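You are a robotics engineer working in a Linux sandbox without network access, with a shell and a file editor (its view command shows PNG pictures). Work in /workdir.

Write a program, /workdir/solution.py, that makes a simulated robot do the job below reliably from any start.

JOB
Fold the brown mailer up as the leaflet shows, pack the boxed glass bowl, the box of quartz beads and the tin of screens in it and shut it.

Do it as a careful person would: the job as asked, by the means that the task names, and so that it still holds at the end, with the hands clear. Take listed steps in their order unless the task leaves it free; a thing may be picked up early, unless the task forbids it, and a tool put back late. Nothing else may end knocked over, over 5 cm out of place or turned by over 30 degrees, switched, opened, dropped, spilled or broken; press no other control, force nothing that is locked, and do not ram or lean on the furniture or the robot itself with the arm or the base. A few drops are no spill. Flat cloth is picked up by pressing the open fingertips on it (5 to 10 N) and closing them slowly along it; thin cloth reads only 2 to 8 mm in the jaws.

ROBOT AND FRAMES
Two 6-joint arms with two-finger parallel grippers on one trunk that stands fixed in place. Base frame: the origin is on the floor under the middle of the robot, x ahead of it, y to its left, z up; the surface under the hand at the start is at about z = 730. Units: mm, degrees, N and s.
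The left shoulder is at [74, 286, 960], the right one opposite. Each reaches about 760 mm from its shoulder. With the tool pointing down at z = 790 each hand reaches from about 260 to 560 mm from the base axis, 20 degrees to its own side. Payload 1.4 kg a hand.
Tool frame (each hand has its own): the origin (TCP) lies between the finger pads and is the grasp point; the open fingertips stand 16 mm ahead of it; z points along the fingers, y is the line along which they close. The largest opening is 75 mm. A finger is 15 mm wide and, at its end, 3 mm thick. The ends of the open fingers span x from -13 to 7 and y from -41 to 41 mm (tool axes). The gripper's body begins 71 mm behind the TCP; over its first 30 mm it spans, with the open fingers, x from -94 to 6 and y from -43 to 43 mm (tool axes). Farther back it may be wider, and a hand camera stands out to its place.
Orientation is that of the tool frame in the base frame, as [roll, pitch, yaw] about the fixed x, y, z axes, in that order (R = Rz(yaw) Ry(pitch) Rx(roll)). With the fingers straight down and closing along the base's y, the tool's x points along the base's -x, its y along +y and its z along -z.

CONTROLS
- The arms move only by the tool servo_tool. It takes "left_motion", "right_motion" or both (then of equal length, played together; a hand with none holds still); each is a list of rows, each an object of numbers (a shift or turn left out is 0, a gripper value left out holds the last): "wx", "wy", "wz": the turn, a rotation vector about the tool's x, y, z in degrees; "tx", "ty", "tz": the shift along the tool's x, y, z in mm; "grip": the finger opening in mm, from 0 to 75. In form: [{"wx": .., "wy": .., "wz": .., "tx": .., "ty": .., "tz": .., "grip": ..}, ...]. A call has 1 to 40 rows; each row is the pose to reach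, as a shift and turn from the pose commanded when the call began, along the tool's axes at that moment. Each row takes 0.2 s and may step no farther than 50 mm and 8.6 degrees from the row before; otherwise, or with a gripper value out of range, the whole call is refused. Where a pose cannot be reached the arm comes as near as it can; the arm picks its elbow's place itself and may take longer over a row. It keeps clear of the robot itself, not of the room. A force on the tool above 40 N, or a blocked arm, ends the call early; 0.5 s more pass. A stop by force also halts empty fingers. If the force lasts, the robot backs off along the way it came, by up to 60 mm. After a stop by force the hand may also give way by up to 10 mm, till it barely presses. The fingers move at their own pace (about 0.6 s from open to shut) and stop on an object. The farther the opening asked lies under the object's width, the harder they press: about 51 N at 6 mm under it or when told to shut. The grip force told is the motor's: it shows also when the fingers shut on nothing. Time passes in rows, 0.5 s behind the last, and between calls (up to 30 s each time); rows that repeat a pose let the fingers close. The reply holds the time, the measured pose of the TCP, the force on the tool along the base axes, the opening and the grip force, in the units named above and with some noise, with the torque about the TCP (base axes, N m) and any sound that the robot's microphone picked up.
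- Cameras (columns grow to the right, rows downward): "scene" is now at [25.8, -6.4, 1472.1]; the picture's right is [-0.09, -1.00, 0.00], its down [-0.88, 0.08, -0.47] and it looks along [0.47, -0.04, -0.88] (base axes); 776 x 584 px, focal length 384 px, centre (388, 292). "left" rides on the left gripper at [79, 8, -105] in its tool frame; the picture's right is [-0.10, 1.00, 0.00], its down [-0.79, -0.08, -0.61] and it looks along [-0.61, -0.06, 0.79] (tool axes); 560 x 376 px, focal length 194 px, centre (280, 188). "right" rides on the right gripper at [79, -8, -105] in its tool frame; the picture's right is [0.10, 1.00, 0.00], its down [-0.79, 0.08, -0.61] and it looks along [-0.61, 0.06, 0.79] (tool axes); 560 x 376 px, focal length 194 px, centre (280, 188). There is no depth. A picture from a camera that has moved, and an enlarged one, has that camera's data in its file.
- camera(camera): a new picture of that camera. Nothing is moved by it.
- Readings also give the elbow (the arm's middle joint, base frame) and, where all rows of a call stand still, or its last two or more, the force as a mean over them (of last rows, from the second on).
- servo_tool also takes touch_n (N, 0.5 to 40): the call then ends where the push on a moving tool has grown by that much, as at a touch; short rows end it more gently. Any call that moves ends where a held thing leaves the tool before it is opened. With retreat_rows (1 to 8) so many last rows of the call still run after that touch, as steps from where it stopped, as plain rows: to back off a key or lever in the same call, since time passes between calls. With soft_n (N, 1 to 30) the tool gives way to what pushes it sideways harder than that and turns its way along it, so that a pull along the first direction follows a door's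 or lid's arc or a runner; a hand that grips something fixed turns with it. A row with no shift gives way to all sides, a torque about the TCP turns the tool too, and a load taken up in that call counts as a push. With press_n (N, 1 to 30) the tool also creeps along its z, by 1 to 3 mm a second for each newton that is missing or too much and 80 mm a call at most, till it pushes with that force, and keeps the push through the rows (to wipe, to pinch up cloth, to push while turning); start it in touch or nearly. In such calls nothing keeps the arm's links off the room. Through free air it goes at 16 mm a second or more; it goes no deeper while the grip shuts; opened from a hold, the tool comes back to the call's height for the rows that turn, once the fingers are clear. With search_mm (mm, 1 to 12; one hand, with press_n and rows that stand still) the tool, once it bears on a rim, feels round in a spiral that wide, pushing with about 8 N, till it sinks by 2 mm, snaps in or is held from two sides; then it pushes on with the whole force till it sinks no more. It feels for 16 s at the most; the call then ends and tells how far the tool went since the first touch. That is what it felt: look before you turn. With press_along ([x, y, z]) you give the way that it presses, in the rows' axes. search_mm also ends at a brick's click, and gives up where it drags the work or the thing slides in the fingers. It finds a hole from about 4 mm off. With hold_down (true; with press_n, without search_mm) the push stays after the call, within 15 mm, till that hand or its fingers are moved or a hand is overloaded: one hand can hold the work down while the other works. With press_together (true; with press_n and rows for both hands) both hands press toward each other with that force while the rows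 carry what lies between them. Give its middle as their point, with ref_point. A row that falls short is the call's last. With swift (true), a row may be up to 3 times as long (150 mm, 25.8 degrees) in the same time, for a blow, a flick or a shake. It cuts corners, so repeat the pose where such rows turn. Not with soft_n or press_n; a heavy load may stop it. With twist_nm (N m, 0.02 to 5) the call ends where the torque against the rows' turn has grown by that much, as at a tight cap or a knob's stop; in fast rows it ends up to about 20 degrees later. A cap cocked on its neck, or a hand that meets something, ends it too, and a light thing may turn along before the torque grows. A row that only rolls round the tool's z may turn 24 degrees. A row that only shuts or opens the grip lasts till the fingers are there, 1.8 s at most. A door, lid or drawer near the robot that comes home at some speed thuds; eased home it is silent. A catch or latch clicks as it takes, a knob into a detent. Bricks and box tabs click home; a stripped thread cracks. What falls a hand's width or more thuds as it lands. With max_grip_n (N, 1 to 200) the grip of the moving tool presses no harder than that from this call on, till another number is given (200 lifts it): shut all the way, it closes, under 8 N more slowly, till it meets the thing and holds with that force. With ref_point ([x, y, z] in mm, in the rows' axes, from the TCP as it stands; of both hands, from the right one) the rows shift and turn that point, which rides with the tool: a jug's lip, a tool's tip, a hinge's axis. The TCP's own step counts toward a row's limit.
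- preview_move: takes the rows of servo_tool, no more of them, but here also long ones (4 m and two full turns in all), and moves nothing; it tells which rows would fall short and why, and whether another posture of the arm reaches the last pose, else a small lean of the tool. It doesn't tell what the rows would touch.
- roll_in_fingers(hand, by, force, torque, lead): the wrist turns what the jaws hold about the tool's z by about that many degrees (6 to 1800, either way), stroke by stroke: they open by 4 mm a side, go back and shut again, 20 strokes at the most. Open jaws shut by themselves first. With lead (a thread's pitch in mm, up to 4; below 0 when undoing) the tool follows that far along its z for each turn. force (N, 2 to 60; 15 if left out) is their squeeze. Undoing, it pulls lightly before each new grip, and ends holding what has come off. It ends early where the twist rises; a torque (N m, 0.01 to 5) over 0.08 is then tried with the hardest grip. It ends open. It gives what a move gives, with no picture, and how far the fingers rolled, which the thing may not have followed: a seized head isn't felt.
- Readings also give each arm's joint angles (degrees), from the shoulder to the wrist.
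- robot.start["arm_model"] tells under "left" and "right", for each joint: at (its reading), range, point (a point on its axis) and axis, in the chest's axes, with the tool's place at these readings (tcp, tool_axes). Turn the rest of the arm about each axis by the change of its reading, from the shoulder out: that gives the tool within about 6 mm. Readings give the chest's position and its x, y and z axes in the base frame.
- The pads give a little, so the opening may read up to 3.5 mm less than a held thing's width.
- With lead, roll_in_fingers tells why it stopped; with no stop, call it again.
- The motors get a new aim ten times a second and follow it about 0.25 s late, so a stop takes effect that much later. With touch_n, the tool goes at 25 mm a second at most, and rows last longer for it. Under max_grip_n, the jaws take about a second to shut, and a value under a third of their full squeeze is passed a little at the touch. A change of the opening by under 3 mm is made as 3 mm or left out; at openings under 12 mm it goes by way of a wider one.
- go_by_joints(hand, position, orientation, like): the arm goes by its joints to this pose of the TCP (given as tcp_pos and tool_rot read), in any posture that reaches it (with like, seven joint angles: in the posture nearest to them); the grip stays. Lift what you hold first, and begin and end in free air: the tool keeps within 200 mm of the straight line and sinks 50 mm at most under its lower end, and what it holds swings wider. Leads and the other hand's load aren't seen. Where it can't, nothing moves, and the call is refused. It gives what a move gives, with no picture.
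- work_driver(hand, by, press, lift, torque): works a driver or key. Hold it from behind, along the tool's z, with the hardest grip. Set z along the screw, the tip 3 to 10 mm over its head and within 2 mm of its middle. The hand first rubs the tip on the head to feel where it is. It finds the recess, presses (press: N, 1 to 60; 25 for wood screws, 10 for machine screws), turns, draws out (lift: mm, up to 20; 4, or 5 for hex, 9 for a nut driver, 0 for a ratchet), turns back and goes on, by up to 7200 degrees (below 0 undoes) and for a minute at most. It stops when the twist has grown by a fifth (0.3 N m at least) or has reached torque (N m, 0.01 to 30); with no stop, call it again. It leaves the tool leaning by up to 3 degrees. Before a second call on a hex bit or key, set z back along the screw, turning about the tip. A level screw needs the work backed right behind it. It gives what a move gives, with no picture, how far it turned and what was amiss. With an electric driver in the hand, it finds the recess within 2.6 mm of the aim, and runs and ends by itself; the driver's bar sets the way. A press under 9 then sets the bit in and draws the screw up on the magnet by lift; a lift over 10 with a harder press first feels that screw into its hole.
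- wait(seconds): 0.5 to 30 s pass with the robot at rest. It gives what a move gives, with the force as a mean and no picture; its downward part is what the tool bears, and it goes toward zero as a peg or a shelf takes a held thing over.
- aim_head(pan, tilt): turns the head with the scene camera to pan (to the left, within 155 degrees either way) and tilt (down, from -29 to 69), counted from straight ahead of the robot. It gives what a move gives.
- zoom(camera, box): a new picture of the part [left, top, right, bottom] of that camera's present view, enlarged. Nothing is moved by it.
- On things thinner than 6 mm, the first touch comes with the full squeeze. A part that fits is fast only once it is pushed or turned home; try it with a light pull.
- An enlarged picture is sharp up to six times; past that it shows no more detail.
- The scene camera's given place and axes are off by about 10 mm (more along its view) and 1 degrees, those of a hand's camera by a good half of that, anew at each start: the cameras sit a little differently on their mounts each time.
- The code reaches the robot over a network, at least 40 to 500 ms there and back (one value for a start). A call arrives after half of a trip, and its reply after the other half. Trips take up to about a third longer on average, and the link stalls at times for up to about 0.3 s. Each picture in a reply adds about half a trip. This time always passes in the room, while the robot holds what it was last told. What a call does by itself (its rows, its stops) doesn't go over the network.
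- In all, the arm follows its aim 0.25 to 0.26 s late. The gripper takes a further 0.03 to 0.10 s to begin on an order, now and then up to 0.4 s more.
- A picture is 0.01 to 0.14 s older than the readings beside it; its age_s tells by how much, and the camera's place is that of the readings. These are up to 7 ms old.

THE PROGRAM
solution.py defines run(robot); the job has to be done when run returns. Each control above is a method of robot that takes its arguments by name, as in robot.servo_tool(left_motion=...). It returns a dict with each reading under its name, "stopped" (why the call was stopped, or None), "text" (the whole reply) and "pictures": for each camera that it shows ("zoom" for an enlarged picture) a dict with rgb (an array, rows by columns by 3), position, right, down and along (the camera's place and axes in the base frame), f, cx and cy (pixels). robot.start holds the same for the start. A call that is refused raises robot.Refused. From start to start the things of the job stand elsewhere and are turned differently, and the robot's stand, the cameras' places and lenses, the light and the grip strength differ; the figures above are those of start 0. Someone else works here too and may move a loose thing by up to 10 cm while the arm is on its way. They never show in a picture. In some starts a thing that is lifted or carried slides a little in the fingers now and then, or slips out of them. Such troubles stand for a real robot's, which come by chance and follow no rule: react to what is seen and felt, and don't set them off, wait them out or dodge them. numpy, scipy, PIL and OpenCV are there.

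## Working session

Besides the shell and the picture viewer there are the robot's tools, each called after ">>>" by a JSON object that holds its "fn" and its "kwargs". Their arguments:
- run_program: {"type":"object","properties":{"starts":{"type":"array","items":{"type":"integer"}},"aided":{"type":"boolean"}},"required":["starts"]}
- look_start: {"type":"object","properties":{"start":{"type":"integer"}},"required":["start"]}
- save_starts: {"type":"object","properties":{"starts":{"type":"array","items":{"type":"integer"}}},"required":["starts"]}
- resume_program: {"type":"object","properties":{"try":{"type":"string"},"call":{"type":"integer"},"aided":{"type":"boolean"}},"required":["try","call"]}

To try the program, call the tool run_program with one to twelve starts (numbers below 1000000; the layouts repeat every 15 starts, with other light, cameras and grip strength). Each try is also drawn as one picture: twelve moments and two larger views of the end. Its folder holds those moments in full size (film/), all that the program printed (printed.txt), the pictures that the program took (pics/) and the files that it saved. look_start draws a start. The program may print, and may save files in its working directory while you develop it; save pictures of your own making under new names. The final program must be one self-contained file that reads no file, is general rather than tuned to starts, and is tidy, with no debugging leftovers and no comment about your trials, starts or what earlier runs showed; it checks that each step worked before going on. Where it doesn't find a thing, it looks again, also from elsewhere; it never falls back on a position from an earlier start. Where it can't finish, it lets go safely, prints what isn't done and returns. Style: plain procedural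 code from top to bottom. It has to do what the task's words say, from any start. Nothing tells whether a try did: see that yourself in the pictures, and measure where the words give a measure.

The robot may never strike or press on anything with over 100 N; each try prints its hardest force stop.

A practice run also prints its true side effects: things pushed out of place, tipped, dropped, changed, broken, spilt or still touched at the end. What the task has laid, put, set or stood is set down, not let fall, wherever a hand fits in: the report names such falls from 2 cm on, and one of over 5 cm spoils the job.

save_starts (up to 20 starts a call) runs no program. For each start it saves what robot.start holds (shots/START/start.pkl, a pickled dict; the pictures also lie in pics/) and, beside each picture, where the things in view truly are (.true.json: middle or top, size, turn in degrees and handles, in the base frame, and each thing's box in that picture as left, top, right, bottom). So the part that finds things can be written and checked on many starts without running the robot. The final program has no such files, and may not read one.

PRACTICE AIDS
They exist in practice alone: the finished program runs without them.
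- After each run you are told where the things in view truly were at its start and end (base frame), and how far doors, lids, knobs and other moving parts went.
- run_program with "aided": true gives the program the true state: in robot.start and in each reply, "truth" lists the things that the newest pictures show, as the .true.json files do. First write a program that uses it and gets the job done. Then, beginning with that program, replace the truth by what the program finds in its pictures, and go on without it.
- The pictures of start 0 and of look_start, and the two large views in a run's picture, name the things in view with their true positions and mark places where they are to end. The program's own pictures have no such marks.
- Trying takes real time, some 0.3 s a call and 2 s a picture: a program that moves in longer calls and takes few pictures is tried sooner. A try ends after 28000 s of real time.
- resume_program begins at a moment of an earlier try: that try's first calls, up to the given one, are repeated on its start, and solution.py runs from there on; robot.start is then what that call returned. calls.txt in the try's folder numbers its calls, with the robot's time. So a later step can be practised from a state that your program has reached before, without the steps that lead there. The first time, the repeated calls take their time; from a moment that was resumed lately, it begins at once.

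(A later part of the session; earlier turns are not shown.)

>>> {"fn": "run_program", "kwargs": {"starts": [83,84,95,96,97,101,103,104,105,106,109,115]}}

```text
start 83: the program ran to its end; ended at 1172 s after 459 calls; force stops 0; side effects: none; picture: runs/109_start83/film.png
truly, at the start (base frame, mm): brown mailer middle [403.0, 42.0, 731.0], turned -68.0 degrees; boxed glass bowl middle [374.0, -232.0, 742.0], turned -81.0 degrees; brown mailer inside top [406.0, 44.0, 733.0], turned -68.0 degrees; box of quartz beads middle [449.0, -290.0, 739.0], turned -67.0 degrees; tin of screens middle [455.0, -393.0, 739.0], turned -169.0 degrees; brown mailer front wall middle [317.0, 7.0, 731.0], turned to 0.0 degrees (shut 90.0, open 0.0); brown mailer left front ear middle [272.0, 121.0, 731.0], turned to -0.0 degrees (shut 90.0, open 0.0); brown mailer left outer wall middle [354.0, 163.0, 731.0], turned to 0.0 degrees (shut 90.0, open 0.0); brown mailer right front ear middle [363.0, -106.0, 731.0], turned to -0.0 degrees (shut 90.0, open 0.0); brown mailer right inner wall middle [477.0, -143.0, 731.0], turned to 0.0 degrees (shut 90.0, open 0.0); brown mailer left wall top middle [341.0, 195.0, 731.0], turned to 0.0 degrees (shut 90.0, open 0.0); mailer leaflet middle [661.0, -333.0, 863.0], turned -88.0 degrees; brown mailer right wall top middle [464.0, -111.0, 731.0], turned to 0.0 degrees (shut 90.0, open 0.0); brown mailer left inner wall middle [328.0, 227.0, 731.0], turned to 0.0 degrees (shut 90.0, open 0.0); brown mailer right outer wall middle [451.0, -78.0, 731.0], turned to 0.0 degrees (shut 90.0, open 0.0); brown mailer back wall middle [489.0, 77.0, 731.0], turned to -0.0 degrees (shut 90.0, open 0.0)
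truly, at the end (base frame, mm): brown mailer middle [407.0, 17.0, 731.0], turned -89.0 degrees; brown mailer right wall top middle [408.0, -78.0, 795.0], turned to 87.1 degrees (shut 90.0, open 0.0); brown mailer left wall top middle [406.0, 112.0, 795.0], turned to 89.1 degrees (shut 90.0, open 0.0); brown mailer right outer wall middle [408.0, -82.0, 763.0], turned to 89.6 degrees (shut 90.0, open 0.0); brown mailer left outer wall middle [406.0, 115.0, 763.0], turned to 89.6 degrees (shut 90.0, open 0.0); brown mailer right front ear middle [373.0, -79.0, 762.0], turned to 89.5 degrees (shut 90.0, open 0.0); brown mailer left front ear middle [371.0, 111.0, 762.0], turned to 89.5 degrees (shut 90.0, open 0.0); brown mailer right inner wall middle [408.0, -75.0, 764.0], turned to 92.3 degrees (shut 90.0, open 0.0); brown mailer right lid wing middle [408.0, -70.0, 769.0], turned to 91.3 degrees (shut 90.0, open 0.0); brown mailer left inner wall middle [406.0, 108.0, 764.0], turned to 90.2 degrees (shut 90.0, open 0.0); brown mailer left lid wing middle [406.0, 103.0, 769.0], turned to 91.1 degrees (shut 90.0, open 0.0); brown mailer lid middle [407.0, 17.0, 792.0], turned to 91.0 degrees (shut 90.0, open 0.0); brown mailer front wall middle [345.0, 16.0, 763.0], turned to 89.2 degrees (shut 90.0, open 0.0); brown mailer tuck flap middle [348.0, 16.0, 762.0], turned to 88.6 degrees (shut 90.0, open 0.0); brown mailer back wall middle [468.0, 18.0, 763.0], turned to 91.2 degrees (shut 90.0, open 0.0); mailer leaflet middle [661.0, -333.0, 863.0], turned -88.0 degrees
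truly, parts that move: brown mailer front wall turns from 90 (shut) to 0 (open) degrees: 0 at the start, 0 to 149.1 on the way, 89.2 at the end; brown mailer left front ear turns from 90 (shut) to 0 (open) degrees: -0 at the start, -37.5 to 150.3 on the way, 89.5 at the end; brown mailer left outer wall turns from 90 (shut) to 0 (open) degrees: 0 at the start, 0 to 90.2 on the way, 89.6 at the end; brown mailer right front ear turns from 90 (shut) to 0 (open) degrees: -0 at the start, -37.5 to 150.4 on the way, 89.5 at the end; brown mailer right inner wall turns from 90 (shut) to 0 (open) degrees: 0 at the start, 0 to 111 on the way, 92.3 at the end; brown mailer left wall top turns from 90 (shut) to 0 (open) degrees: 0 at the start, -0.4 to 99.1 on the way, 89.1 at the end; brown mailer right wall top turns from 90 (shut) to 0 (open) degrees: 0 at the start, 0 to 99.4 on the way, 87.1 at the end; brown mailer left inner wall turns from 90 (shut) to 0 (open) degrees: 0 at the start, -0.3 to 110.4 on the way, 90.2 at the end
The mailer is folded, packed and shut.

start 84: the program ran to its end; ended at 1150 s after 481 calls; force stops 0; side effects: none; picture: runs/109_start84/film.png
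truly, at the start (base frame, mm): brown mailer middle [451.0, 237.0, 731.0], turned -93.0 degrees; boxed glass bowl middle [376.0, -43.0, 742.0], turned -32.0 degrees; brown mailer inside top [455.0, 236.0, 733.0], turned -93.0 degrees; box of quartz beads middle [403.0, -247.0, 739.0], turned -117.0 degrees; tin of screens middle [445.0, -167.0, 739.0], turned -58.0 degrees; brown mailer right front ear middle [354.0, 119.0, 731.0], turned to -0.0 degrees (shut 90.0, open 0.0); brown mailer front wall middle [358.0, 241.0, 731.0], turned to 0.0 degrees (shut 90.0, open 0.0); brown mailer right outer wall middle [445.0, 107.0, 731.0], turned to 0.0 degrees (shut 90.0, open 0.0); brown mailer right wall top middle [443.0, 72.0, 731.0], turned to 0.0 degrees (shut 90.0, open 0.0); brown mailer right inner wall middle [442.0, 38.0, 731.0], turned to 0.0 degrees (shut 90.0, open 0.0); brown mailer right back ear middle [537.0, 110.0, 731.0], turned to 0.0 degrees (shut 90.0, open 0.0); brown mailer left front ear middle [365.0, 363.0, 731.0], turned to -0.0 degrees (shut 90.0, open 0.0); brown mailer back wall middle [544.0, 232.0, 731.0], turned to -0.0 degrees (shut 90.0, open 0.0); brown mailer left outer wall middle [457.0, 366.0, 731.0], turned to 0.0 degrees (shut 90.0, open 0.0); brown mailer left wall top middle [458.0, 401.0, 731.0], turned to 0.0 degrees (shut 90.0, open 0.0); brown mailer left back ear middle [548.0, 355.0, 731.0], turned to 0.0 degrees (shut 90.0, open 0.0)
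truly, at the end (base frame, mm): brown mailer middle [406.0, 5.0, 731.0], turned -88.0 degrees; brown mailer left wall top middle [403.0, 100.0, 795.0], turned to 88.7 degrees (shut 90.0, open 0.0); brown mailer right wall top middle [410.0, -90.0, 795.0], turned to 86.2 degrees (shut 90.0, open 0.0); brown mailer left outer wall middle [403.0, 104.0, 763.0], turned to 89.6 degrees (shut 90.0, open 0.0); brown mailer right outer wall middle [410.0, -93.0, 763.0], turned to 89.6 degrees (shut 90.0, open 0.0); brown mailer right front ear middle [376.0, -91.0, 762.0], turned to 89.5 degrees (shut 90.0, open 0.0); brown mailer left inner wall middle [403.0, 97.0, 764.0], turned to 90.6 degrees (shut 90.0, open 0.0); brown mailer left lid wing middle [403.0, 92.0, 769.0], turned to 91.1 degrees (shut 90.0, open 0.0); brown mailer right inner wall middle [410.0, -86.0, 764.0], turned to 93.1 degrees (shut 90.0, open 0.0); brown mailer right lid wing middle [410.0, -81.0, 769.0], turned to 91.1 degrees (shut 90.0, open 0.0); brown mailer lid middle [407.0, 5.0, 792.0], turned to 91.0 degrees (shut 90.0, open 0.0); brown mailer front wall middle [344.0, 3.0, 763.0], turned to 89.2 degrees (shut 90.0, open 0.0); brown mailer tuck flap middle [348.0, 3.0, 762.0], turned to 88.6 degrees (shut 90.0, open 0.0); brown mailer back wall middle [467.0, 8.0, 763.0], turned to 91.2 degrees (shut 90.0, open 0.0); mailer leaflet middle [672.0, -179.0, 863.0], turned -87.0 degrees
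truly, parts that move: brown mailer right front ear turns from 90 (shut) to 0 (open) degrees: -0 at the start, -27.9 to 148.2 on the way, 89.5 at the end; brown mailer front wall turns from 90 (shut) to 0 (open) degrees: 0 at the start, 0 to 146.7 on the way, 89.2 at the end; brown mailer right outer wall turns from 90 (shut) to 0 (open) degrees: 0 at the start, -0.1 to 90.4 on the way, 89.6 at the end; brown mailer right wall top turns from 90 (shut) to 0 (open) degrees: 0 at the start, -0.1 to 98.6 on the way, 86.2 at the end; brown mailer right inner wall turns from 90 (shut) to 0 (open) degrees: 0 at the start, 0 to 111.2 on the way, 93.1 at the end; brown mailer right back ear turns from 90 (shut) to 0 (open) degrees: 0 at the start, 0 to 144.6 on the way, 89.5 at the end; brown mailer left front ear turns from 90 (shut) to 0 (open) degrees: -0 at the start, -27.9 to 147.8 on the way, 89.5 at the end; brown mailer back wall turns from 90 (shut) to 0 (open) degrees: -0 at the start, -0 to 132.5 on the way, 91.2 at the end
The mailer is folded, packed and shut.

start 95: the program ran to its end; ended at 1091 s after 452 calls; force stops 0; side effects: none; picture: runs/109_start95/film.png
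truly, at the start (base frame, mm): brown mailer middle [382.0, 27.0, 731.0], turned -74.0 degrees; boxed glass bowl middle [311.0, -266.0, 742.0], turned 35.0 degrees; brown mailer inside top [386.0, 28.0, 733.0], turned -74.0 degrees; box of quartz beads middle [475.0, -309.0, 739.0], turned -127.0 degrees; tin of screens middle [547.0, -216.0, 739.0], turned 41.0 degrees; brown mailer front wall middle [293.0, 1.0, 731.0], turned to 0.0 degrees (shut 90.0, open 0.0); brown mailer left front ear middle [259.0, 119.0, 731.0], turned to -0.0 degrees (shut 90.0, open 0.0); brown mailer left outer wall middle [345.0, 152.0, 731.0], turned to 0.0 degrees (shut 90.0, open 0.0); brown mailer left wall top middle [335.0, 185.0, 731.0], turned to 0.0 degrees (shut 90.0, open 0.0); brown mailer back wall middle [471.0, 54.0, 731.0], turned to -0.0 degrees (shut 90.0, open 0.0); brown mailer left back ear middle [435.0, 171.0, 731.0], turned to 0.0 degrees (shut 90.0, open 0.0); brown mailer left inner wall middle [325.0, 218.0, 731.0], turned to 0.0 degrees (shut 90.0, open 0.0); brown mailer right inner wall middle [438.0, -164.0, 731.0], turned to 0.0 degrees (shut 90.0, open 0.0); brown mailer right front ear middle [328.0, -116.0, 731.0], turned to -0.0 degrees (shut 90.0, open 0.0); brown mailer right outer wall middle [419.0, -97.0, 731.0], turned to 0.0 degrees (shut 90.0, open 0.0); brown mailer right wall top middle [428.0, -131.0, 731.0], turned to 0.0 degrees (shut 90.0, open 0.0)
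truly, at the end (base frame, mm): brown mailer middle [411.0, 13.0, 731.0], turned -87.0 degrees; brown mailer left wall top middle [406.0, 108.0, 795.0], turned to 89.3 degrees (shut 90.0, open 0.0); brown mailer right wall top middle [417.0, -82.0, 795.0], turned to 85.8 degrees (shut 90.0, open 0.0); brown mailer left outer wall middle [406.0, 111.0, 763.0], turned to 89.6 degrees (shut 90.0, open 0.0); brown mailer right front ear middle [383.0, -84.0, 762.0], turned to 89.5 degrees (shut 90.0, open 0.0); brown mailer right outer wall middle [417.0, -86.0, 763.0], turned to 89.6 degrees (shut 90.0, open 0.0); brown mailer left front ear middle [371.0, 106.0, 762.0], turned to 89.5 degrees (shut 90.0, open 0.0); brown mailer left lid wing middle [407.0, 99.0, 769.0], turned to 91.0 degrees (shut 90.0, open 0.0); brown mailer left inner wall middle [406.0, 104.0, 764.0], turned to 90.0 degrees (shut 90.0, open 0.0); brown mailer right inner wall middle [417.0, -78.0, 764.0], turned to 93.6 degrees (shut 90.0, open 0.0); brown mailer right lid wing middle [417.0, -73.0, 769.0], turned to 91.5 degrees (shut 90.0, open 0.0); brown mailer lid middle [412.0, 13.0, 792.0], turned to 91.0 degrees (shut 90.0, open 0.0); brown mailer front wall middle [350.0, 9.0, 763.0], turned to 89.2 degrees (shut 90.0, open 0.0); brown mailer tuck flap middle [353.0, 9.0, 762.0], turned to 88.6 degrees (shut 90.0, open 0.0); brown mailer back wall middle [472.0, 16.0, 763.0], turned to 91.2 degrees (shut 90.0, open 0.0); mailer leaflet middle [699.0, -335.0, 863.0], turned -90.0 degrees
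truly, parts that move: brown mailer front wall turns from 90 (shut) to 0 (open) degrees: 0 at the start, 0 to 147 on the way, 89.2 at the end; brown mailer left front ear turns from 90 (shut) to 0 (open) degrees: -0 at the start, -27.9 to 145.8 on the way, 89.5 at the end; brown mailer left outer wall turns from 90 (shut) to 0 (open) degrees: 0 at the start, 0 to 90.3 on the way, 89.6 at the end; brown mailer left wall top turns from 90 (shut) to 0 (open) degrees: 0 at the start, 0 to 99.3 on the way, 89.3 at the end; brown mailer back wall turns from 90 (shut) to 0 (open) degrees: -0 at the start, -0 to 132 on the way, 91.2 at the end; brown mailer left back ear turns from 90 (shut) to 0 (open) degrees: 0 at the start, 0 to 138.8 on the way, 89.6 at the end; brown mailer left inner wall turns from 90 (shut) to 0 (open) degrees: 0 at the start, 0 to 110.3 on the way, 90 at the end; brown mailer right inner wall turns from 90 (shut) to 0 (open) degrees: 0 at the start, 0 to 110.6 on the way, 93.6 at the end
The mailer is folded, packed and shut.

start 96: the program ran to its end; ended at 1097 s after 454 calls; force stops 0; side effects: none; picture: runs/109_start96/film.png
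truly, at the start (base frame, mm): brown mailer middle [290.0, 96.0, 731.0], turned -85.0 degrees; boxed glass bowl middle [367.0, -238.0, 742.0], turned 98.0 degrees; brown mailer inside top [294.0, 97.0, 733.0], turned -85.0 degrees; box of quartz beads middle [383.0, -344.0, 739.0], turned -94.0 degrees; tin of screens middle [445.0, -144.0, 739.0], turned 178.0 degrees; brown mailer back wall middle [383.0, 105.0, 731.0], turned to -0.0 degrees (shut 90.0, open 0.0); brown mailer right outer wall middle [303.0, -33.0, 731.0], turned to 0.0 degrees (shut 90.0, open 0.0); brown mailer right back ear middle [393.0, -17.0, 731.0], turned to 0.0 degrees (shut 90.0, open 0.0); brown mailer front wall middle [198.0, 88.0, 731.0], turned to 0.0 degrees (shut 90.0, open 0.0); brown mailer right wall top middle [306.0, -68.0, 731.0], turned to 0.0 degrees (shut 90.0, open 0.0); brown mailer left outer wall middle [278.0, 226.0, 731.0], turned to 0.0 degrees (shut 90.0, open 0.0); brown mailer lid middle [474.0, 114.0, 731.0], turned to -0.0 degrees (shut 90.0, open 0.0); brown mailer left back ear middle [370.0, 227.0, 731.0], turned to 0.0 degrees (shut 90.0, open 0.0); brown mailer right front ear middle [211.0, -34.0, 731.0], turned to -0.0 degrees (shut 90.0, open 0.0); brown mailer right lid wing middle [485.0, 4.0, 731.0], turned to 0.0 degrees (shut 90.0, open 0.0); brown mailer right inner wall middle [309.0, -102.0, 731.0], turned to 0.0 degrees (shut 90.0, open 0.0)
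truly, at the end (base frame, mm): brown mailer middle [399.0, 18.0, 731.0], turned -85.0 degrees; brown mailer left wall top middle [392.0, 113.0, 795.0], turned to 88.5 degrees (shut 90.0, open 0.0); brown mailer right wall top middle [407.0, -77.0, 795.0], turned to 86.3 degrees (shut 90.0, open 0.0); brown mailer left outer wall middle [391.0, 116.0, 763.0], turned to 89.6 degrees (shut 90.0, open 0.0); brown mailer left lid wing middle [393.0, 104.0, 769.0], turned to 90.5 degrees (shut 90.0, open 0.0); brown mailer left inner wall middle [392.0, 109.0, 764.0], turned to 90.9 degrees (shut 90.0, open 0.0); brown mailer left front ear middle [357.0, 110.0, 762.0], turned to 89.5 degrees (shut 90.0, open 0.0); brown mailer right front ear middle [373.0, -80.0, 762.0], turned to 89.5 degrees (shut 90.0, open 0.0); brown mailer right outer wall middle [407.0, -80.0, 763.0], turned to 89.6 degrees (shut 90.0, open 0.0); brown mailer right inner wall middle [407.0, -73.0, 764.0], turned to 93.1 degrees (shut 90.0, open 0.0); brown mailer right lid wing middle [407.0, -68.0, 769.0], turned to 91.5 degrees (shut 90.0, open 0.0); brown mailer lid middle [400.0, 18.0, 792.0], turned to 91.0 degrees (shut 90.0, open 0.0); brown mailer tuck flap middle [341.0, 13.0, 762.0], turned to 88.6 degrees (shut 90.0, open 0.0); brown mailer front wall middle [338.0, 13.0, 763.0], turned to 89.2 degrees (shut 90.0, open 0.0); mailer leaflet middle [649.0, -285.0, 863.0], turned -90.0 degrees; brown mailer back wall middle [460.0, 23.0, 763.0], turned to 91.2 degrees (shut 90.0, open 0.0)
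truly, parts that move: brown mailer back wall turns from 90 (shut) to 0 (open) degrees: -0 at the start, -0 to 131.6 on the way, 91.2 at the end; brown mailer right outer wall turns from 90 (shut) to 0 (open) degrees: 0 at the start, 0 to 90.3 on the way, 89.6 at the end; brown mailer right back ear turns from 90 (shut) to 0 (open) degrees: 0 at the start, 0 to 144.5 on the way, 89.5 at the end; brown mailer front wall turns from 90 (shut) to 0 (open) degrees: 0 at the start, 0 to 146.8 on the way, 89.2 at the end; brown mailer right wall top turns from 90 (shut) to 0 (open) degrees: 0 at the start, 0 to 98.6 on the way, 86.3 at the end; brown mailer left outer wall turns from 90 (shut) to 0 (open) degrees: 0 at the start, 0 to 90 on the way, 89.6 at the end; brown mailer lid turns from 90 (shut) to 0 (open) degrees: -0 at the start, -2 to 91 on the way, 91 at the end; brown mailer left back ear turns from 90 (shut) to 0 (open) degrees: 0 at the start, 0 to 140.7 on the way, 89.6 at the end
The mailer is folded, packed and shut.

start 97: the program ran to its end; ended at 1236 s after 498 calls; force stops 0; side effects: none; picture: runs/109_start97/film.png
truly, at the start (base frame, mm): brown mailer middle [341.0, 346.0, 731.0], turned -92.0 degrees; boxed glass bowl middle [380.0, -43.0, 742.0], turned 94.0 degrees; brown mailer inside top [345.0, 346.0, 733.0], turned -92.0 degrees; box of quartz beads middle [278.0, -40.0, 739.0], turned 155.0 degrees; tin of screens middle [475.0, -156.0, 739.0], turned 156.0 degrees; brown mailer back wall middle [435.0, 343.0, 731.0], turned to -0.0 degrees (shut 90.0, open 0.0); brown mailer front wall middle [249.0, 350.0, 731.0], turned to 0.0 degrees (shut 90.0, open 0.0); brown mailer right outer wall middle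 [337.0, 216.0, 731.0], turned to 0.0 degrees (shut 90.0, open 0.0); brown mailer right back ear middle [429.0, 220.0, 731.0], turned to 0.0 degrees (shut 90.0, open 0.0); brown mailer right front ear middle [245.0, 227.0, 731.0], turned to -0.0 degrees (shut 90.0, open 0.0); brown mailer right wall top middle [335.0, 181.0, 731.0], turned to 0.0 degrees (shut 90.0, open 0.0); brown mailer left outer wall middle [346.0, 476.0, 731.0], turned to 0.0 degrees (shut 90.0, open 0.0); brown mailer left back ear middle [438.0, 465.0, 731.0], turned to 0.0 degrees (shut 90.0, open 0.0); brown mailer right inner wall middle [334.0, 147.0, 731.0], turned to 0.0 degrees (shut 90.0, open 0.0); brown mailer lid middle [526.0, 339.0, 731.0], turned to -0.0 degrees (shut 90.0, open 0.0); brown mailer left front ear middle [254.0, 472.0, 731.0], turned to -0.0 degrees (shut 90.0, open 0.0)
truly, at the end (base frame, mm): brown mailer middle [412.0, 23.0, 731.0], turned -86.0 degrees; brown mailer left wall top middle [405.0, 118.0, 794.0], turned to 90.6 degrees (shut 90.0, open 0.0); brown mailer right wall top middle [419.0, -72.0, 795.0], turned to 87.3 degrees (shut 90.0, open 0.0); brown mailer left outer wall middle [404.0, 122.0, 763.0], turned to 89.6 degrees (shut 90.0, open 0.0); brown mailer right outer wall middle [419.0, -75.0, 763.0], turned to 89.6 degrees (shut 90.0, open 0.0); brown mailer right front ear middle [384.0, -74.0, 762.0], turned to 89.5 degrees (shut 90.0, open 0.0); brown mailer left front ear middle [370.0, 116.0, 762.0], turned to 89.5 degrees (shut 90.0, open 0.0); brown mailer left lid wing middle [406.0, 110.0, 769.0], turned to 90.9 degrees (shut 90.0, open 0.0); brown mailer left inner wall middle [405.0, 115.0, 763.0], turned to 88.8 degrees (shut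 90.0, open 0.0); brown mailer right inner wall middle [418.0, -68.0, 764.0], turned to 92.0 degrees (shut 90.0, open 0.0); brown mailer right lid wing middle [418.0, -63.0, 769.0], turned to 91.1 degrees (shut 90.0, open 0.0); brown mailer lid middle [412.0, 23.0, 792.0], turned to 91.0 degrees (shut 90.0, open 0.0); mailer leaflet middle [637.0, -119.0, 863.0], turned -87.0 degrees; brown mailer front wall middle [350.0, 19.0, 763.0], turned to 89.2 degrees (shut 90.0, open 0.0); brown mailer tuck flap middle [353.0, 19.0, 762.0], turned to 88.6 degrees (shut 90.0, open 0.0); brown mailer back wall middle [472.0, 28.0, 763.0], turned to 91.2 degrees (shut 90.0, open 0.0)
truly, parts that move: brown mailer back wall turns from 90 (shut) to 0 (open) degrees: -0 at the start, -0 to 132.4 on the way, 91.2 at the end; brown mailer front wall turns from 90 (shut) to 0 (open) degrees: 0 at the start, 0 to 151 on the way, 89.2 at the end; brown mailer right outer wall turns from 90 (shut) to 0 (open) degrees: 0 at the start, -0.1 to 90.3 on the way, 89.6 at the end; brown mailer right back ear turns from 90 (shut) to 0 (open) degrees: 0 at the start, 0 to 140 on the way, 89.5 at the end; brown mailer right front ear turns from 90 (shut) to 0 (open) degrees: -0 at the start, -44.8 to 147.6 on the way, 89.5 at the end; brown mailer right wall top turns from 90 (shut) to 0 (open) degrees: 0 at the start, 0 to 99.2 on the way, 87.3 at the end; brown mailer left outer wall turns from 90 (shut) to 0 (open) degrees: 0 at the start, 0 to 90.3 on the way, 89.6 at the end; brown mailer left back ear turns from 90 (shut) to 0 (open) degrees: 0 at the start, 0 to 137.3 on the way, 89.6 at the end
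The mailer is folded, packed and shut.

start 101: the program ran to its end; ended at 1120 s after 473 calls; force stops 0; side effects: none; picture: runs/109_start101/film.png
truly, at the start (base frame, mm): brown mailer middle [452.0, 122.0, 731.0], turned -122.0 degrees; boxed glass bowl middle [306.0, -223.0, 742.0], turned -108.0 degrees; brown mailer inside top [456.0, 120.0, 733.0], turned -122.0 degrees; box of quartz beads middle [450.0, -306.0, 739.0], turned 22.0 degrees; tin of screens middle [516.0, -161.0, 739.0], turned -150.0 degrees; brown mailer right front ear middle [309.0, 68.0, 731.0], turned to -0.0 degrees (shut 90.0, open 0.0); brown mailer right outer wall middle [383.0, 13.0, 731.0], turned to 0.0 degrees (shut 90.0, open 0.0); brown mailer front wall middle [374.0, 172.0, 731.0], turned to 0.0 degrees (shut 90.0, open 0.0); brown mailer right wall top middle [364.0, -17.0, 731.0], turned to 0.0 degrees (shut 90.0, open 0.0); brown mailer right inner wall middle [346.0, -46.0, 731.0], turned to 0.0 degrees (shut 90.0, open 0.0); brown mailer right back ear middle [464.0, -30.0, 731.0], turned to 0.0 degrees (shut 90.0, open 0.0); brown mailer back wall middle [531.0, 72.0, 731.0], turned to -0.0 degrees (shut 90.0, open 0.0); brown mailer left front ear middle [441.0, 275.0, 731.0], turned to -0.0 degrees (shut 90.0, open 0.0); brown mailer left outer wall middle [522.0, 232.0, 731.0], turned to 0.0 degrees (shut 90.0, open 0.0); brown mailer right lid wing middle [550.0, -70.0, 731.0], turned to 0.0 degrees (shut 90.0, open 0.0); brown mailer left wall top middle [541.0, 262.0, 731.0], turned to 0.0 degrees (shut 90.0, open 0.0)
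truly, at the end (base frame, mm): brown mailer middle [411.0, 10.0, 731.0], turned -87.0 degrees; brown mailer right wall top middle [415.0, -85.0, 795.0], turned to 85.8 degrees (shut 90.0, open 0.0); brown mailer left wall top middle [406.0, 105.0, 795.0], turned to 89.2 degrees (shut 90.0, open 0.0); brown mailer right outer wall middle [415.0, -89.0, 763.0], turned to 89.6 degrees (shut 90.0, open 0.0); brown mailer right front ear middle [381.0, -87.0, 762.0], turned to 89.5 degrees (shut 90.0, open 0.0); brown mailer left outer wall middle [406.0, 108.0, 763.0], turned to 89.6 degrees (shut 90.0, open 0.0); brown mailer right inner wall middle [415.0, -82.0, 764.0], turned to 93.5 degrees (shut 90.0, open 0.0); brown mailer left front ear middle [371.0, 103.0, 762.0], turned to 89.5 degrees (shut 90.0, open 0.0); brown mailer right lid wing middle [415.0, -76.0, 769.0], turned to 91.7 degrees (shut 90.0, open 0.0); brown mailer left inner wall middle [406.0, 101.0, 764.0], turned to 90.2 degrees (shut 90.0, open 0.0); brown mailer left lid wing middle [406.0, 96.0, 769.0], turned to 91.4 degrees (shut 90.0, open 0.0); brown mailer lid middle [411.0, 10.0, 792.0], turned to 91.0 degrees (shut 90.0, open 0.0); brown mailer front wall middle [349.0, 7.0, 763.0], turned to 89.2 degrees (shut 90.0, open 0.0); brown mailer tuck flap middle [352.0, 7.0, 762.0], turned to 88.6 degrees (shut 90.0, open 0.0); brown mailer back wall middle [471.0, 13.0, 763.0], turned to 91.2 degrees (shut 90.0, open 0.0); mailer leaflet middle [699.0, -335.0, 863.0], turned -90.0 degrees
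truly, parts that move: brown mailer right front ear turns from 90 (shut) to 0 (open) degrees: -0 at the start, -40.2 to 148.3 on the way, 89.5 at the end; brown mailer right outer wall turns from 90 (shut) to 0 (open) degrees: 0 at the start, 0 to 90.3 on the way, 89.6 at the end; brown mailer front wall turns from 90 (shut) to 0 (open) degrees: 0 at the start, 0 to 149.8 on the way, 89.2 at the end; brown mailer right wall top turns from 90 (shut) to 0 (open) degrees: 0 at the start, -1.1 to 98.7 on the way, 85.8 at the end; brown mailer right inner wall turns from 90 (shut) to 0 (open) degrees: 0 at the start, -1 to 109.6 on the way, 93.5 at the end; brown mailer right back ear turns from 90 (shut) to 0 (open) degrees: 0 at the start, 0 to 147.1 on the way, 89.5 at the end; brown mailer back wall turns from 90 (shut) to 0 (open) degrees: -0 at the start, -0 to 132.5 on the way, 91.2 at the end; brown mailer left front ear turns from 90 (shut) to 0 (open) degrees: -0 at the start, -40.2 to 146.9 on the way, 89.5 at the end
The mailer is folded, packed and shut.

start 103: the program ran to its end; ended at 1198 s after 471 calls; force stops 0; side effects: none; picture: runs/109_start103/film.png
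truly, at the start (base frame, mm): brown mailer middle [365.0, 124.0, 731.0], turned -69.0 degrees; boxed glass bowl middle [283.0, -119.0, 742.0], turned -23.0 degrees; brown mailer inside top [369.0, 126.0, 733.0], turned -69.0 degrees; box of quartz beads middle [338.0, -326.0, 739.0], turned 47.0 degrees; tin of screens middle [439.0, -198.0, 739.0], turned -64.0 degrees; brown mailer front wall middle [278.0, 92.0, 731.0], turned to 0.0 degrees (shut 90.0, open 0.0); brown mailer left front ear middle [236.0, 207.0, 731.0], turned to -0.0 degrees (shut 90.0, open 0.0); brown mailer right front ear middle [322.0, -23.0, 731.0], turned to -0.0 degrees (shut 90.0, open 0.0); brown mailer left outer wall middle [320.0, 246.0, 731.0], turned to 0.0 degrees (shut 90.0, open 0.0); brown mailer right outer wall middle [411.0, 2.0, 731.0], turned to 0.0 degrees (shut 90.0, open 0.0); brown mailer back wall middle [452.0, 157.0, 731.0], turned to -0.0 degrees (shut 90.0, open 0.0); brown mailer left wall top middle [307.0, 279.0, 731.0], turned to 0.0 degrees (shut 90.0, open 0.0); brown mailer right wall top middle [423.0, -30.0, 731.0], turned to 0.0 degrees (shut 90.0, open 0.0); brown mailer left back ear middle [408.0, 271.0, 731.0], turned to 0.0 degrees (shut 90.0, open 0.0); brown mailer right back ear middle [494.0, 42.0, 731.0], turned to 0.0 degrees (shut 90.0, open 0.0); brown mailer left inner wall middle [295.0, 311.0, 731.0], turned to 0.0 degrees (shut 90.0, open 0.0)
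truly, at the end (base frame, mm): brown mailer middle [386.0, 9.0, 731.0], turned -89.0 degrees; brown mailer right wall top middle [388.0, -86.0, 795.0], turned to 86.6 degrees (shut 90.0, open 0.0); brown mailer left wall top middle [384.0, 104.0, 795.0], turned to 89.2 degrees (shut 90.0, open 0.0); brown mailer right outer wall middle [388.0, -89.0, 763.0], turned to 89.6 degrees (shut 90.0, open 0.0); brown mailer left outer wall middle [384.0, 108.0, 763.0], turned to 89.6 degrees (shut 90.0, open 0.0); brown mailer right front ear middle [353.0, -87.0, 762.0], turned to 89.5 degrees (shut 90.0, open 0.0); brown mailer right inner wall middle [388.0, -82.0, 764.0], turned to 92.8 degrees (shut 90.0, open 0.0); brown mailer right lid wing middle [388.0, -77.0, 769.0], turned to 91.1 degrees (shut 90.0, open 0.0); brown mailer left front ear middle [350.0, 104.0, 762.0], turned to 89.5 degrees (shut 90.0, open 0.0); brown mailer left inner wall middle [384.0, 101.0, 764.0], turned to 90.1 degrees (shut 90.0, open 0.0); brown mailer left lid wing middle [385.0, 96.0, 769.0], turned to 90.9 degrees (shut 90.0, open 0.0); brown mailer lid middle [386.0, 9.0, 792.0], turned to 91.1 degrees (shut 90.0, open 0.0); brown mailer tuck flap middle [327.0, 8.0, 762.0], turned to 88.4 degrees (shut 90.0, open 0.0); brown mailer front wall middle [324.0, 8.0, 763.0], turned to 89.3 degrees (shut 90.0, open 0.0); mailer leaflet middle [649.0, -285.0, 863.0], turned -90.0 degrees; brown mailer back wall middle [447.0, 10.0, 763.0], turned to 91.1 degrees (shut 90.0, open 0.0)
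truly, parts that move: brown mailer front wall turns from 90 (shut) to 0 (open) degrees: 0 at the start, 0 to 142.1 on the way, 89.3 at the end; brown mailer left front ear turns from 90 (shut) to 0 (open) degrees: -0 at the start, -15.6 to 147.8 on the way, 89.5 at the end; brown mailer right front ear turns from 90 (shut) to 0 (open) degrees: -0 at the start, -15.6 to 150 on the way, 89.5 at the end; brown mailer left outer wall turns from 90 (shut) to 0 (open) degrees: 0 at the start, 0 to 90.4 on the way, 89.6 at the end; brown mailer right outer wall turns from 90 (shut) to 0 (open) degrees: 0 at the start, -0.1 to 90.4 on the way, 89.6 at the end; brown mailer back wall turns from 90 (shut) to 0 (open) degrees: -0 at the start, -0 to 132.7 on the way, 91.1 at the end; brown mailer left wall top turns from 90 (shut) to 0 (open) degrees: 0 at the start, 0 to 98.9 on the way, 89.2 at the end; brown mailer right wall top turns from 90 (shut) to 0 (open) degrees: 0 at the start, 0 to 98.1 on the way, 86.6 at the end
The mailer is folded, packed and shut.

start 104: the program ran to its end; ended at 1105 s after 449 calls; force stops 0; side effects: none; picture: runs/109_start104/film.png
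truly, at the start (base frame, mm): brown mailer middle [391.0, 125.0, 731.0], turned -61.0 degrees; boxed glass bowl middle [454.0, -334.0, 742.0], turned -8.0 degrees; brown mailer inside top [395.0, 127.0, 733.0], turned -61.0 degrees; box of quartz beads middle [314.0, -306.0, 739.0], turned -76.0 degrees; tin of screens middle [415.0, -196.0, 739.0], turned 163.0 degrees; brown mailer front wall middle [310.0, 80.0, 731.0], turned to 0.0 degrees (shut 90.0, open 0.0); brown mailer left front ear middle [251.0, 188.0, 731.0], turned to -0.0 degrees (shut 90.0, open 0.0); brown mailer right front ear middle [371.0, -26.0, 731.0], turned to -0.0 degrees (shut 90.0, open 0.0); brown mailer left outer wall middle [328.0, 239.0, 731.0], turned to 0.0 degrees (shut 90.0, open 0.0); brown mailer right outer wall middle [455.0, 12.0, 731.0], turned to 0.0 degrees (shut 90.0, open 0.0); brown mailer back wall middle [473.0, 171.0, 731.0], turned to -0.0 degrees (shut 90.0, open 0.0); brown mailer left wall top middle [311.0, 269.0, 731.0], turned to 0.0 degrees (shut 90.0, open 0.0); brown mailer right wall top middle [472.0, -18.0, 731.0], turned to 0.0 degrees (shut 90.0, open 0.0); brown mailer left back ear middle [412.0, 277.0, 731.0], turned to 0.0 degrees (shut 90.0, open 0.0); brown mailer left inner wall middle [294.0, 299.0, 731.0], turned to 0.0 degrees (shut 90.0, open 0.0); brown mailer right back ear middle [531.0, 63.0, 731.0], turned to 0.0 degrees (shut 90.0, open 0.0)
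truly, at the end (base frame, mm): brown mailer middle [397.0, 14.0, 731.0], turned -87.0 degrees; brown mailer right wall top middle [401.0, -81.0, 795.0], turned to 86.5 degrees (shut 90.0, open 0.0); brown mailer left wall top middle [392.0, 109.0, 795.0], turned to 89.3 degrees (shut 90.0, open 0.0); brown mailer right outer wall middle [401.0, -85.0, 763.0], turned to 89.6 degrees (shut 90.0, open 0.0); brown mailer left outer wall middle [392.0, 112.0, 763.0], turned to 89.6 degrees (shut 90.0, open 0.0); brown mailer right front ear middle [367.0, -83.0, 762.0], turned to 89.5 degrees (shut 90.0, open 0.0); brown mailer left front ear middle [358.0, 107.0, 762.0], turned to 89.5 degrees (shut 90.0, open 0.0); brown mailer right inner wall middle [401.0, -77.0, 764.0], turned to 92.8 degrees (shut 90.0, open 0.0); brown mailer right lid wing middle [401.0, -73.0, 769.0], turned to 90.4 degrees (shut 90.0, open 0.0); brown mailer left inner wall middle [392.0, 105.0, 764.0], turned to 90.1 degrees (shut 90.0, open 0.0); brown mailer left lid wing middle [393.0, 100.0, 769.0], turned to 91.1 degrees (shut 90.0, open 0.0); brown mailer lid middle [397.0, 14.0, 792.0], turned to 91.0 degrees (shut 90.0, open 0.0); mailer leaflet middle [639.0, -242.0, 863.0], turned -98.0 degrees; brown mailer front wall middle [335.0, 11.0, 763.0], turned to 89.2 degrees (shut 90.0, open 0.0); brown mailer tuck flap middle [338.0, 11.0, 762.0], turned to 88.6 degrees (shut 90.0, open 0.0); brown mailer back wall middle [457.0, 17.0, 763.0], turned to 91.2 degrees (shut 90.0, open 0.0)
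truly, parts that move: brown mailer front wall turns from 90 (shut) to 0 (open) degrees: 0 at the start, 0 to 143.9 on the way, 89.2 at the end; brown mailer left front ear turns from 90 (shut) to 0 (open) degrees: -0 at the start, -20.8 to 149.9 on the way, 89.5 at the end; brown mailer right front ear turns from 90 (shut) to 0 (open) degrees: -0 at the start, -20.8 to 149.4 on the way, 89.5 at the end; brown mailer left outer wall turns from 90 (shut) to 0 (open) degrees: 0 at the start, 0 to 90.3 on the way, 89.6 at the end; brown mailer right outer wall turns from 90 (shut) to 0 (open) degrees: 0 at the start, 0 to 90.4 on the way, 89.6 at the end; brown mailer back wall turns from 90 (shut) to 0 (open) degrees: -0 at the start, -0 to 132.3 on the way, 91.2 at the end; brown mailer left wall top turns from 90 (shut) to 0 (open) degrees: 0 at the start, 0 to 99 on the way, 89.3 at the end; brown mailer right wall top turns from 90 (shut) to 0 (open) degrees: 0 at the start, -0.1 to 99 on the way, 86.5 at the end
The mailer is folded, packed and shut.

start 105: the program ran to its end; ended at 1151 s after 449 calls; force stops 0; side effects: none; picture: runs/109_start105/film.png
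truly, at the start (base frame, mm): brown mailer middle [441.0, 68.0, 731.0], turned -83.0 degrees; boxed glass bowl middle [322.0, -175.0, 742.0], turned 13.0 degrees; brown mailer inside top [445.0, 68.0, 733.0], turned -83.0 degrees; box of quartz beads middle [299.0, -296.0, 739.0], turned -43.0 degrees; tin of screens middle [421.0, -313.0, 739.0], turned -63.0 degrees; brown mailer front wall middle [349.0, 57.0, 731.0], turned to 0.0 degrees (shut 90.0, open 0.0); brown mailer right front ear middle [364.0, -65.0, 731.0], turned to -0.0 degrees (shut 90.0, open 0.0); brown mailer left front ear middle [336.0, 178.0, 731.0], turned to -0.0 degrees (shut 90.0, open 0.0); brown mailer right inner wall middle [464.0, -130.0, 731.0], turned to 0.0 degrees (shut 90.0, open 0.0); mailer leaflet middle [649.0, -285.0, 863.0], turned -90.0 degrees; brown mailer right outer wall middle [456.0, -62.0, 731.0], turned to 0.0 degrees (shut 90.0, open 0.0); brown mailer right wall top middle [460.0, -96.0, 731.0], turned to 0.0 degrees (shut 90.0, open 0.0); brown mailer left outer wall middle [426.0, 197.0, 731.0], turned to 0.0 degrees (shut 90.0, open 0.0); brown mailer left wall top middle [422.0, 231.0, 731.0], turned to 0.0 degrees (shut 90.0, open 0.0); brown mailer back wall middle [534.0, 78.0, 731.0], turned to -0.0 degrees (shut 90.0, open 0.0); brown mailer right back ear middle [546.0, -43.0, 731.0], turned to 0.0 degrees (shut 90.0, open 0.0)
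truly, at the end (base frame, mm): brown mailer middle [408.0, 12.0, 731.0], turned -87.0 degrees; brown mailer left wall top middle [403.0, 107.0, 795.0], turned to 89.1 degrees (shut 90.0, open 0.0); brown mailer right wall top middle [412.0, -83.0, 795.0], turned to 86.3 degrees (shut 90.0, open 0.0); brown mailer left outer wall middle [403.0, 111.0, 763.0], turned to 89.6 degrees (shut 90.0, open 0.0); brown mailer right outer wall middle [413.0, -86.0, 763.0], turned to 89.6 degrees (shut 90.0, open 0.0); brown mailer right front ear middle [378.0, -84.0, 762.0], turned to 89.5 degrees (shut 90.0, open 0.0); brown mailer left inner wall middle [403.0, 104.0, 764.0], turned to 90.3 degrees (shut 90.0, open 0.0); brown mailer left lid wing middle [404.0, 99.0, 769.0], turned to 90.9 degrees (shut 90.0, open 0.0); brown mailer right inner wall middle [412.0, -79.0, 764.0], turned to 93.0 degrees (shut 90.0, open 0.0); brown mailer right lid wing middle [412.0, -74.0, 769.0], turned to 91.1 degrees (shut 90.0, open 0.0); brown mailer lid middle [408.0, 12.0, 792.0], turned to 91.0 degrees (shut 90.0, open 0.0); mailer leaflet middle [649.0, -285.0, 863.0], turned -90.0 degrees; brown mailer front wall middle [346.0, 9.0, 763.0], turned to 89.2 degrees (shut 90.0, open 0.0); brown mailer tuck flap middle [349.0, 10.0, 762.0], turned to 88.6 degrees (shut 90.0, open 0.0); brown mailer back wall middle [469.0, 15.0, 763.0], turned to 91.2 degrees (shut 90.0, open 0.0)
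truly, parts that move: brown mailer front wall turns from 90 (shut) to 0 (open) degrees: 0 at the start, 0 to 144.9 on the way, 89.2 at the end; brown mailer right front ear turns from 90 (shut) to 0 (open) degrees: -0 at the start, -23.8 to 148.8 on the way, 89.5 at the end; brown mailer left front ear turns from 90 (shut) to 0 (open) degrees: -0 at the start, -23.8 to 148.2 on the way, 89.5 at the end; brown mailer right inner wall turns from 90 (shut) to 0 (open) degrees: 0 at the start, 0 to 112.2 on the way, 93 at the end; brown mailer right outer wall turns from 90 (shut) to 0 (open) degrees: 0 at the start, 0 to 90.3 on the way, 89.6 at the end; brown mailer right wall top turns from 90 (shut) to 0 (open) degrees: 0 at the start, 0 to 98.8 on the way, 86.3 at the end; brown mailer left outer wall turns from 90 (shut) to 0 (open) degrees: 0 at the start, 0 to 90.3 on the way, 89.6 at the end; brown mailer left wall top turns from 90 (shut) to 0 (open) degrees: 0 at the start, 0 to 98.9 on the way, 89.1 at the end
The mailer is folded, packed and shut.

start 106: the program ran to its end; ended at 997 s after 464 calls; force stops 0; side effects: none; picture: runs/109_start106/film.png
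truly, at the start (base frame, mm): brown mailer middle [407.0, 173.0, 731.0], turned -86.0 degrees; boxed glass bowl middle [403.0, -142.0, 742.0], turned -22.0 degrees; brown mailer inside top [411.0, 173.0, 733.0], turned -86.0 degrees; box of quartz beads middle [305.0, -279.0, 739.0], turned -134.0 degrees; tin of screens middle [254.0, -45.0, 739.0], turned -123.0 degrees; brown mailer front wall middle [314.0, 166.0, 731.0], turned to 0.0 degrees (shut 90.0, open 0.0); brown mailer right front ear middle [324.0, 44.0, 731.0], turned to -0.0 degrees (shut 90.0, open 0.0); brown mailer right outer wall middle [416.0, 43.0, 731.0], turned to 0.0 degrees (shut 90.0, open 0.0); brown mailer right wall top middle [419.0, 8.0, 731.0], turned to 0.0 degrees (shut 90.0, open 0.0); brown mailer right inner wall middle [422.0, -26.0, 731.0], turned to 0.0 degrees (shut 90.0, open 0.0); brown mailer left front ear middle [306.0, 288.0, 731.0], turned to -0.0 degrees (shut 90.0, open 0.0); brown mailer back wall middle [500.0, 180.0, 731.0], turned to -0.0 degrees (shut 90.0, open 0.0); brown mailer right back ear middle [507.0, 58.0, 731.0], turned to 0.0 degrees (shut 90.0, open 0.0); brown mailer left outer wall middle [397.0, 302.0, 731.0], turned to 0.0 degrees (shut 90.0, open 0.0); brown mailer left wall top middle [395.0, 337.0, 731.0], turned to 0.0 degrees (shut 90.0, open 0.0); brown mailer left back ear middle [489.0, 302.0, 731.0], turned to 0.0 degrees (shut 90.0, open 0.0)
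truly, at the end (base frame, mm): brown mailer middle [400.0, 16.0, 731.0], turned -96.0 degrees; boxed glass bowl middle [391.0, -31.0, 745.0], turned -7.0 degrees; brown mailer inside top [404.0, 15.0, 733.0], turned -96.0 degrees; box of quartz beads middle [270.0, -327.0, 739.0], turned -141.0 degrees; tin of screens middle [396.0, 23.0, 742.0], turned -158.0 degrees; brown mailer right lid wing middle [451.0, -101.0, 855.0], turned to 0.1 degrees (shut 90.0, open 0.0); brown mailer left lid wing middle [475.0, 119.0, 855.0], turned to 0.2 degrees (shut 90.0, open 0.0); brown mailer right wall top middle [389.0, -79.0, 795.0], turned to 87.6 degrees (shut 90.0, open 0.0); brown mailer left wall top middle [410.0, 110.0, 794.0], turned to 90.6 degrees (shut 90.0, open 0.0); brown mailer right outer wall middle [389.0, -82.0, 763.0], turned to 89.6 degrees (shut 90.0, open 0.0); brown mailer left outer wall middle [411.0, 114.0, 763.0], turned to 89.6 degrees (shut 90.0, open 0.0); brown mailer right front ear middle [355.0, -75.0, 762.0], turned to 89.5 degrees (shut 90.0, open 0.0); brown mailer left front ear middle [376.0, 114.0, 762.0], turned to 89.5 degrees (shut 90.0, open 0.0); brown mailer right inner wall middle [390.0, -75.0, 764.0], turned to 91.7 degrees (shut 90.0, open 0.0); brown mailer left inner wall middle [410.0, 107.0, 763.0], turned to 88.7 degrees (shut 90.0, open 0.0); brown mailer right back ear middle [423.0, -83.0, 762.0], turned to 89.5 degrees (shut 90.0, open 0.0)
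truly, parts that move: brown mailer front wall turns from 90 (shut) to 0 (open) degrees: 0 at the start, 0 to 150 on the way, 89.3 at the end; brown mailer right front ear turns from 90 (shut) to 0 (open) degrees: -0 at the start, -40.8 to 149.2 on the way, 89.5 at the end; brown mailer right outer wall turns from 90 (shut) to 0 (open) degrees: 0 at the start, 0 to 90.3 on the way, 89.6 at the end; brown mailer right wall top turns from 90 (shut) to 0 (open) degrees: 0 at the start, 0 to 98.5 on the way, 87.6 at the end; brown mailer right inner wall turns from 90 (shut) to 0 (open) degrees: 0 at the start, 0 to 103.8 on the way, 91.7 at the end; brown mailer left front ear turns from 90 (shut) to 0 (open) degrees: -0 at the start, -40.8 to 145.6 on the way, 89.5 at the end; brown mailer back wall turns from 90 (shut) to 0 (open) degrees: -0 at the start, -0 to 132.6 on the way, 89.6 at the end; brown mailer right back ear turns from 90 (shut) to 0 (open) degrees: 0 at the start, 0 to 144.1 on the way, 89.5 at the end
While trying to pack the box of quartz beads: the right hand missed the box of quartz beads
While trying to pack the box of quartz beads: the fingers came down on the box of quartz beads
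While trying to pack the box of quartz beads: the fingers came down on the box of quartz beads
While trying to pack the box of quartz beads: the fingers came down on the box of quartz beads
Not done: could not pack the box of quartz beads, nor do what follows it.

start 109: the program ran to its end; ended at 1217 s after 512 calls; force stops 0; side effects: none; picture: runs/109_start109/film.png
truly, at the start (base frame, mm): brown mailer middle [440.0, 262.0, 731.0], turned -30.0 degrees; boxed glass bowl middle [525.0, -84.0, 742.0], turned 131.0 degrees; brown mailer inside top [442.0, 265.0, 733.0], turned -30.0 degrees; box of quartz beads middle [339.0, 0.0, 739.0], turned 45.0 degrees; tin of screens middle [424.0, -84.0, 739.0], turned -62.0 degrees; brown mailer left front ear middle [288.0, 244.0, 731.0], turned to -0.0 degrees (shut 90.0, open 0.0); brown mailer left outer wall middle [327.0, 327.0, 731.0], turned to 0.0 degrees (shut 90.0, open 0.0); brown mailer left wall top middle [297.0, 345.0, 731.0], turned to 0.0 degrees (shut 90.0, open 0.0); brown mailer left inner wall middle [267.0, 362.0, 731.0], turned to 0.0 degrees (shut 90.0, open 0.0); brown mailer front wall middle [393.0, 182.0, 731.0], turned to 0.0 degrees (shut 90.0, open 0.0); brown mailer left back ear middle [380.0, 403.0, 731.0], turned to 0.0 degrees (shut 90.0, open 0.0); brown mailer back wall middle [486.0, 342.0, 731.0], turned to 0.0 degrees (shut 90.0, open 0.0); brown mailer right front ear middle [499.0, 121.0, 731.0], turned to -0.0 degrees (shut 90.0, open 0.0); brown mailer right outer wall middle [552.0, 196.0, 731.0], turned to 0.0 degrees (shut 90.0, open 0.0); brown mailer left lid wing middle [438.0, 478.0, 731.0], turned to 0.0 degrees (shut 90.0, open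 0.0); brown mailer lid middle [532.0, 421.0, 731.0], turned to 0.0 degrees (shut 90.0, open 0.0)
truly, at the end (base frame, mm): brown mailer middle [405.0, 10.0, 731.0], turned -90.0 degrees; brown mailer left wall top middle [405.0, 105.0, 795.0], turned to 90.0 degrees (shut 90.0, open 0.0); brown mailer right wall top middle [405.0, -85.0, 795.0], turned to 85.4 degrees (shut 90.0, open 0.0); brown mailer left outer wall middle [405.0, 108.0, 763.0], turned to 89.6 degrees (shut 90.0, open 0.0); brown mailer right outer wall middle [405.0, -89.0, 763.0], turned to 89.6 degrees (shut 90.0, open 0.0); brown mailer right front ear middle [371.0, -85.0, 762.0], turned to 89.5 degrees (shut 90.0, open 0.0); brown mailer left lid wing middle [406.0, 96.0, 769.0], turned to 91.1 degrees (shut 90.0, open 0.0); brown mailer left inner wall middle [405.0, 101.0, 764.0], turned to 89.4 degrees (shut 90.0, open 0.0); brown mailer right inner wall middle [405.0, -82.0, 764.0], turned to 94.0 degrees (shut 90.0, open 0.0); brown mailer right lid wing middle [405.0, -77.0, 769.0], turned to 91.0 degrees (shut 90.0, open 0.0); brown mailer lid middle [406.0, 10.0, 792.0], turned to 91.1 degrees (shut 90.0, open 0.0); brown mailer front wall middle [343.0, 10.0, 763.0], turned to 89.3 degrees (shut 90.0, open 0.0); brown mailer tuck flap middle [346.0, 10.0, 762.0], turned to 88.5 degrees (shut 90.0, open 0.0); brown mailer back wall middle [466.0, 10.0, 763.0], turned to 91.1 degrees (shut 90.0, open 0.0); mailer leaflet middle [686.0, -126.0, 863.0], turned -89.0 degrees
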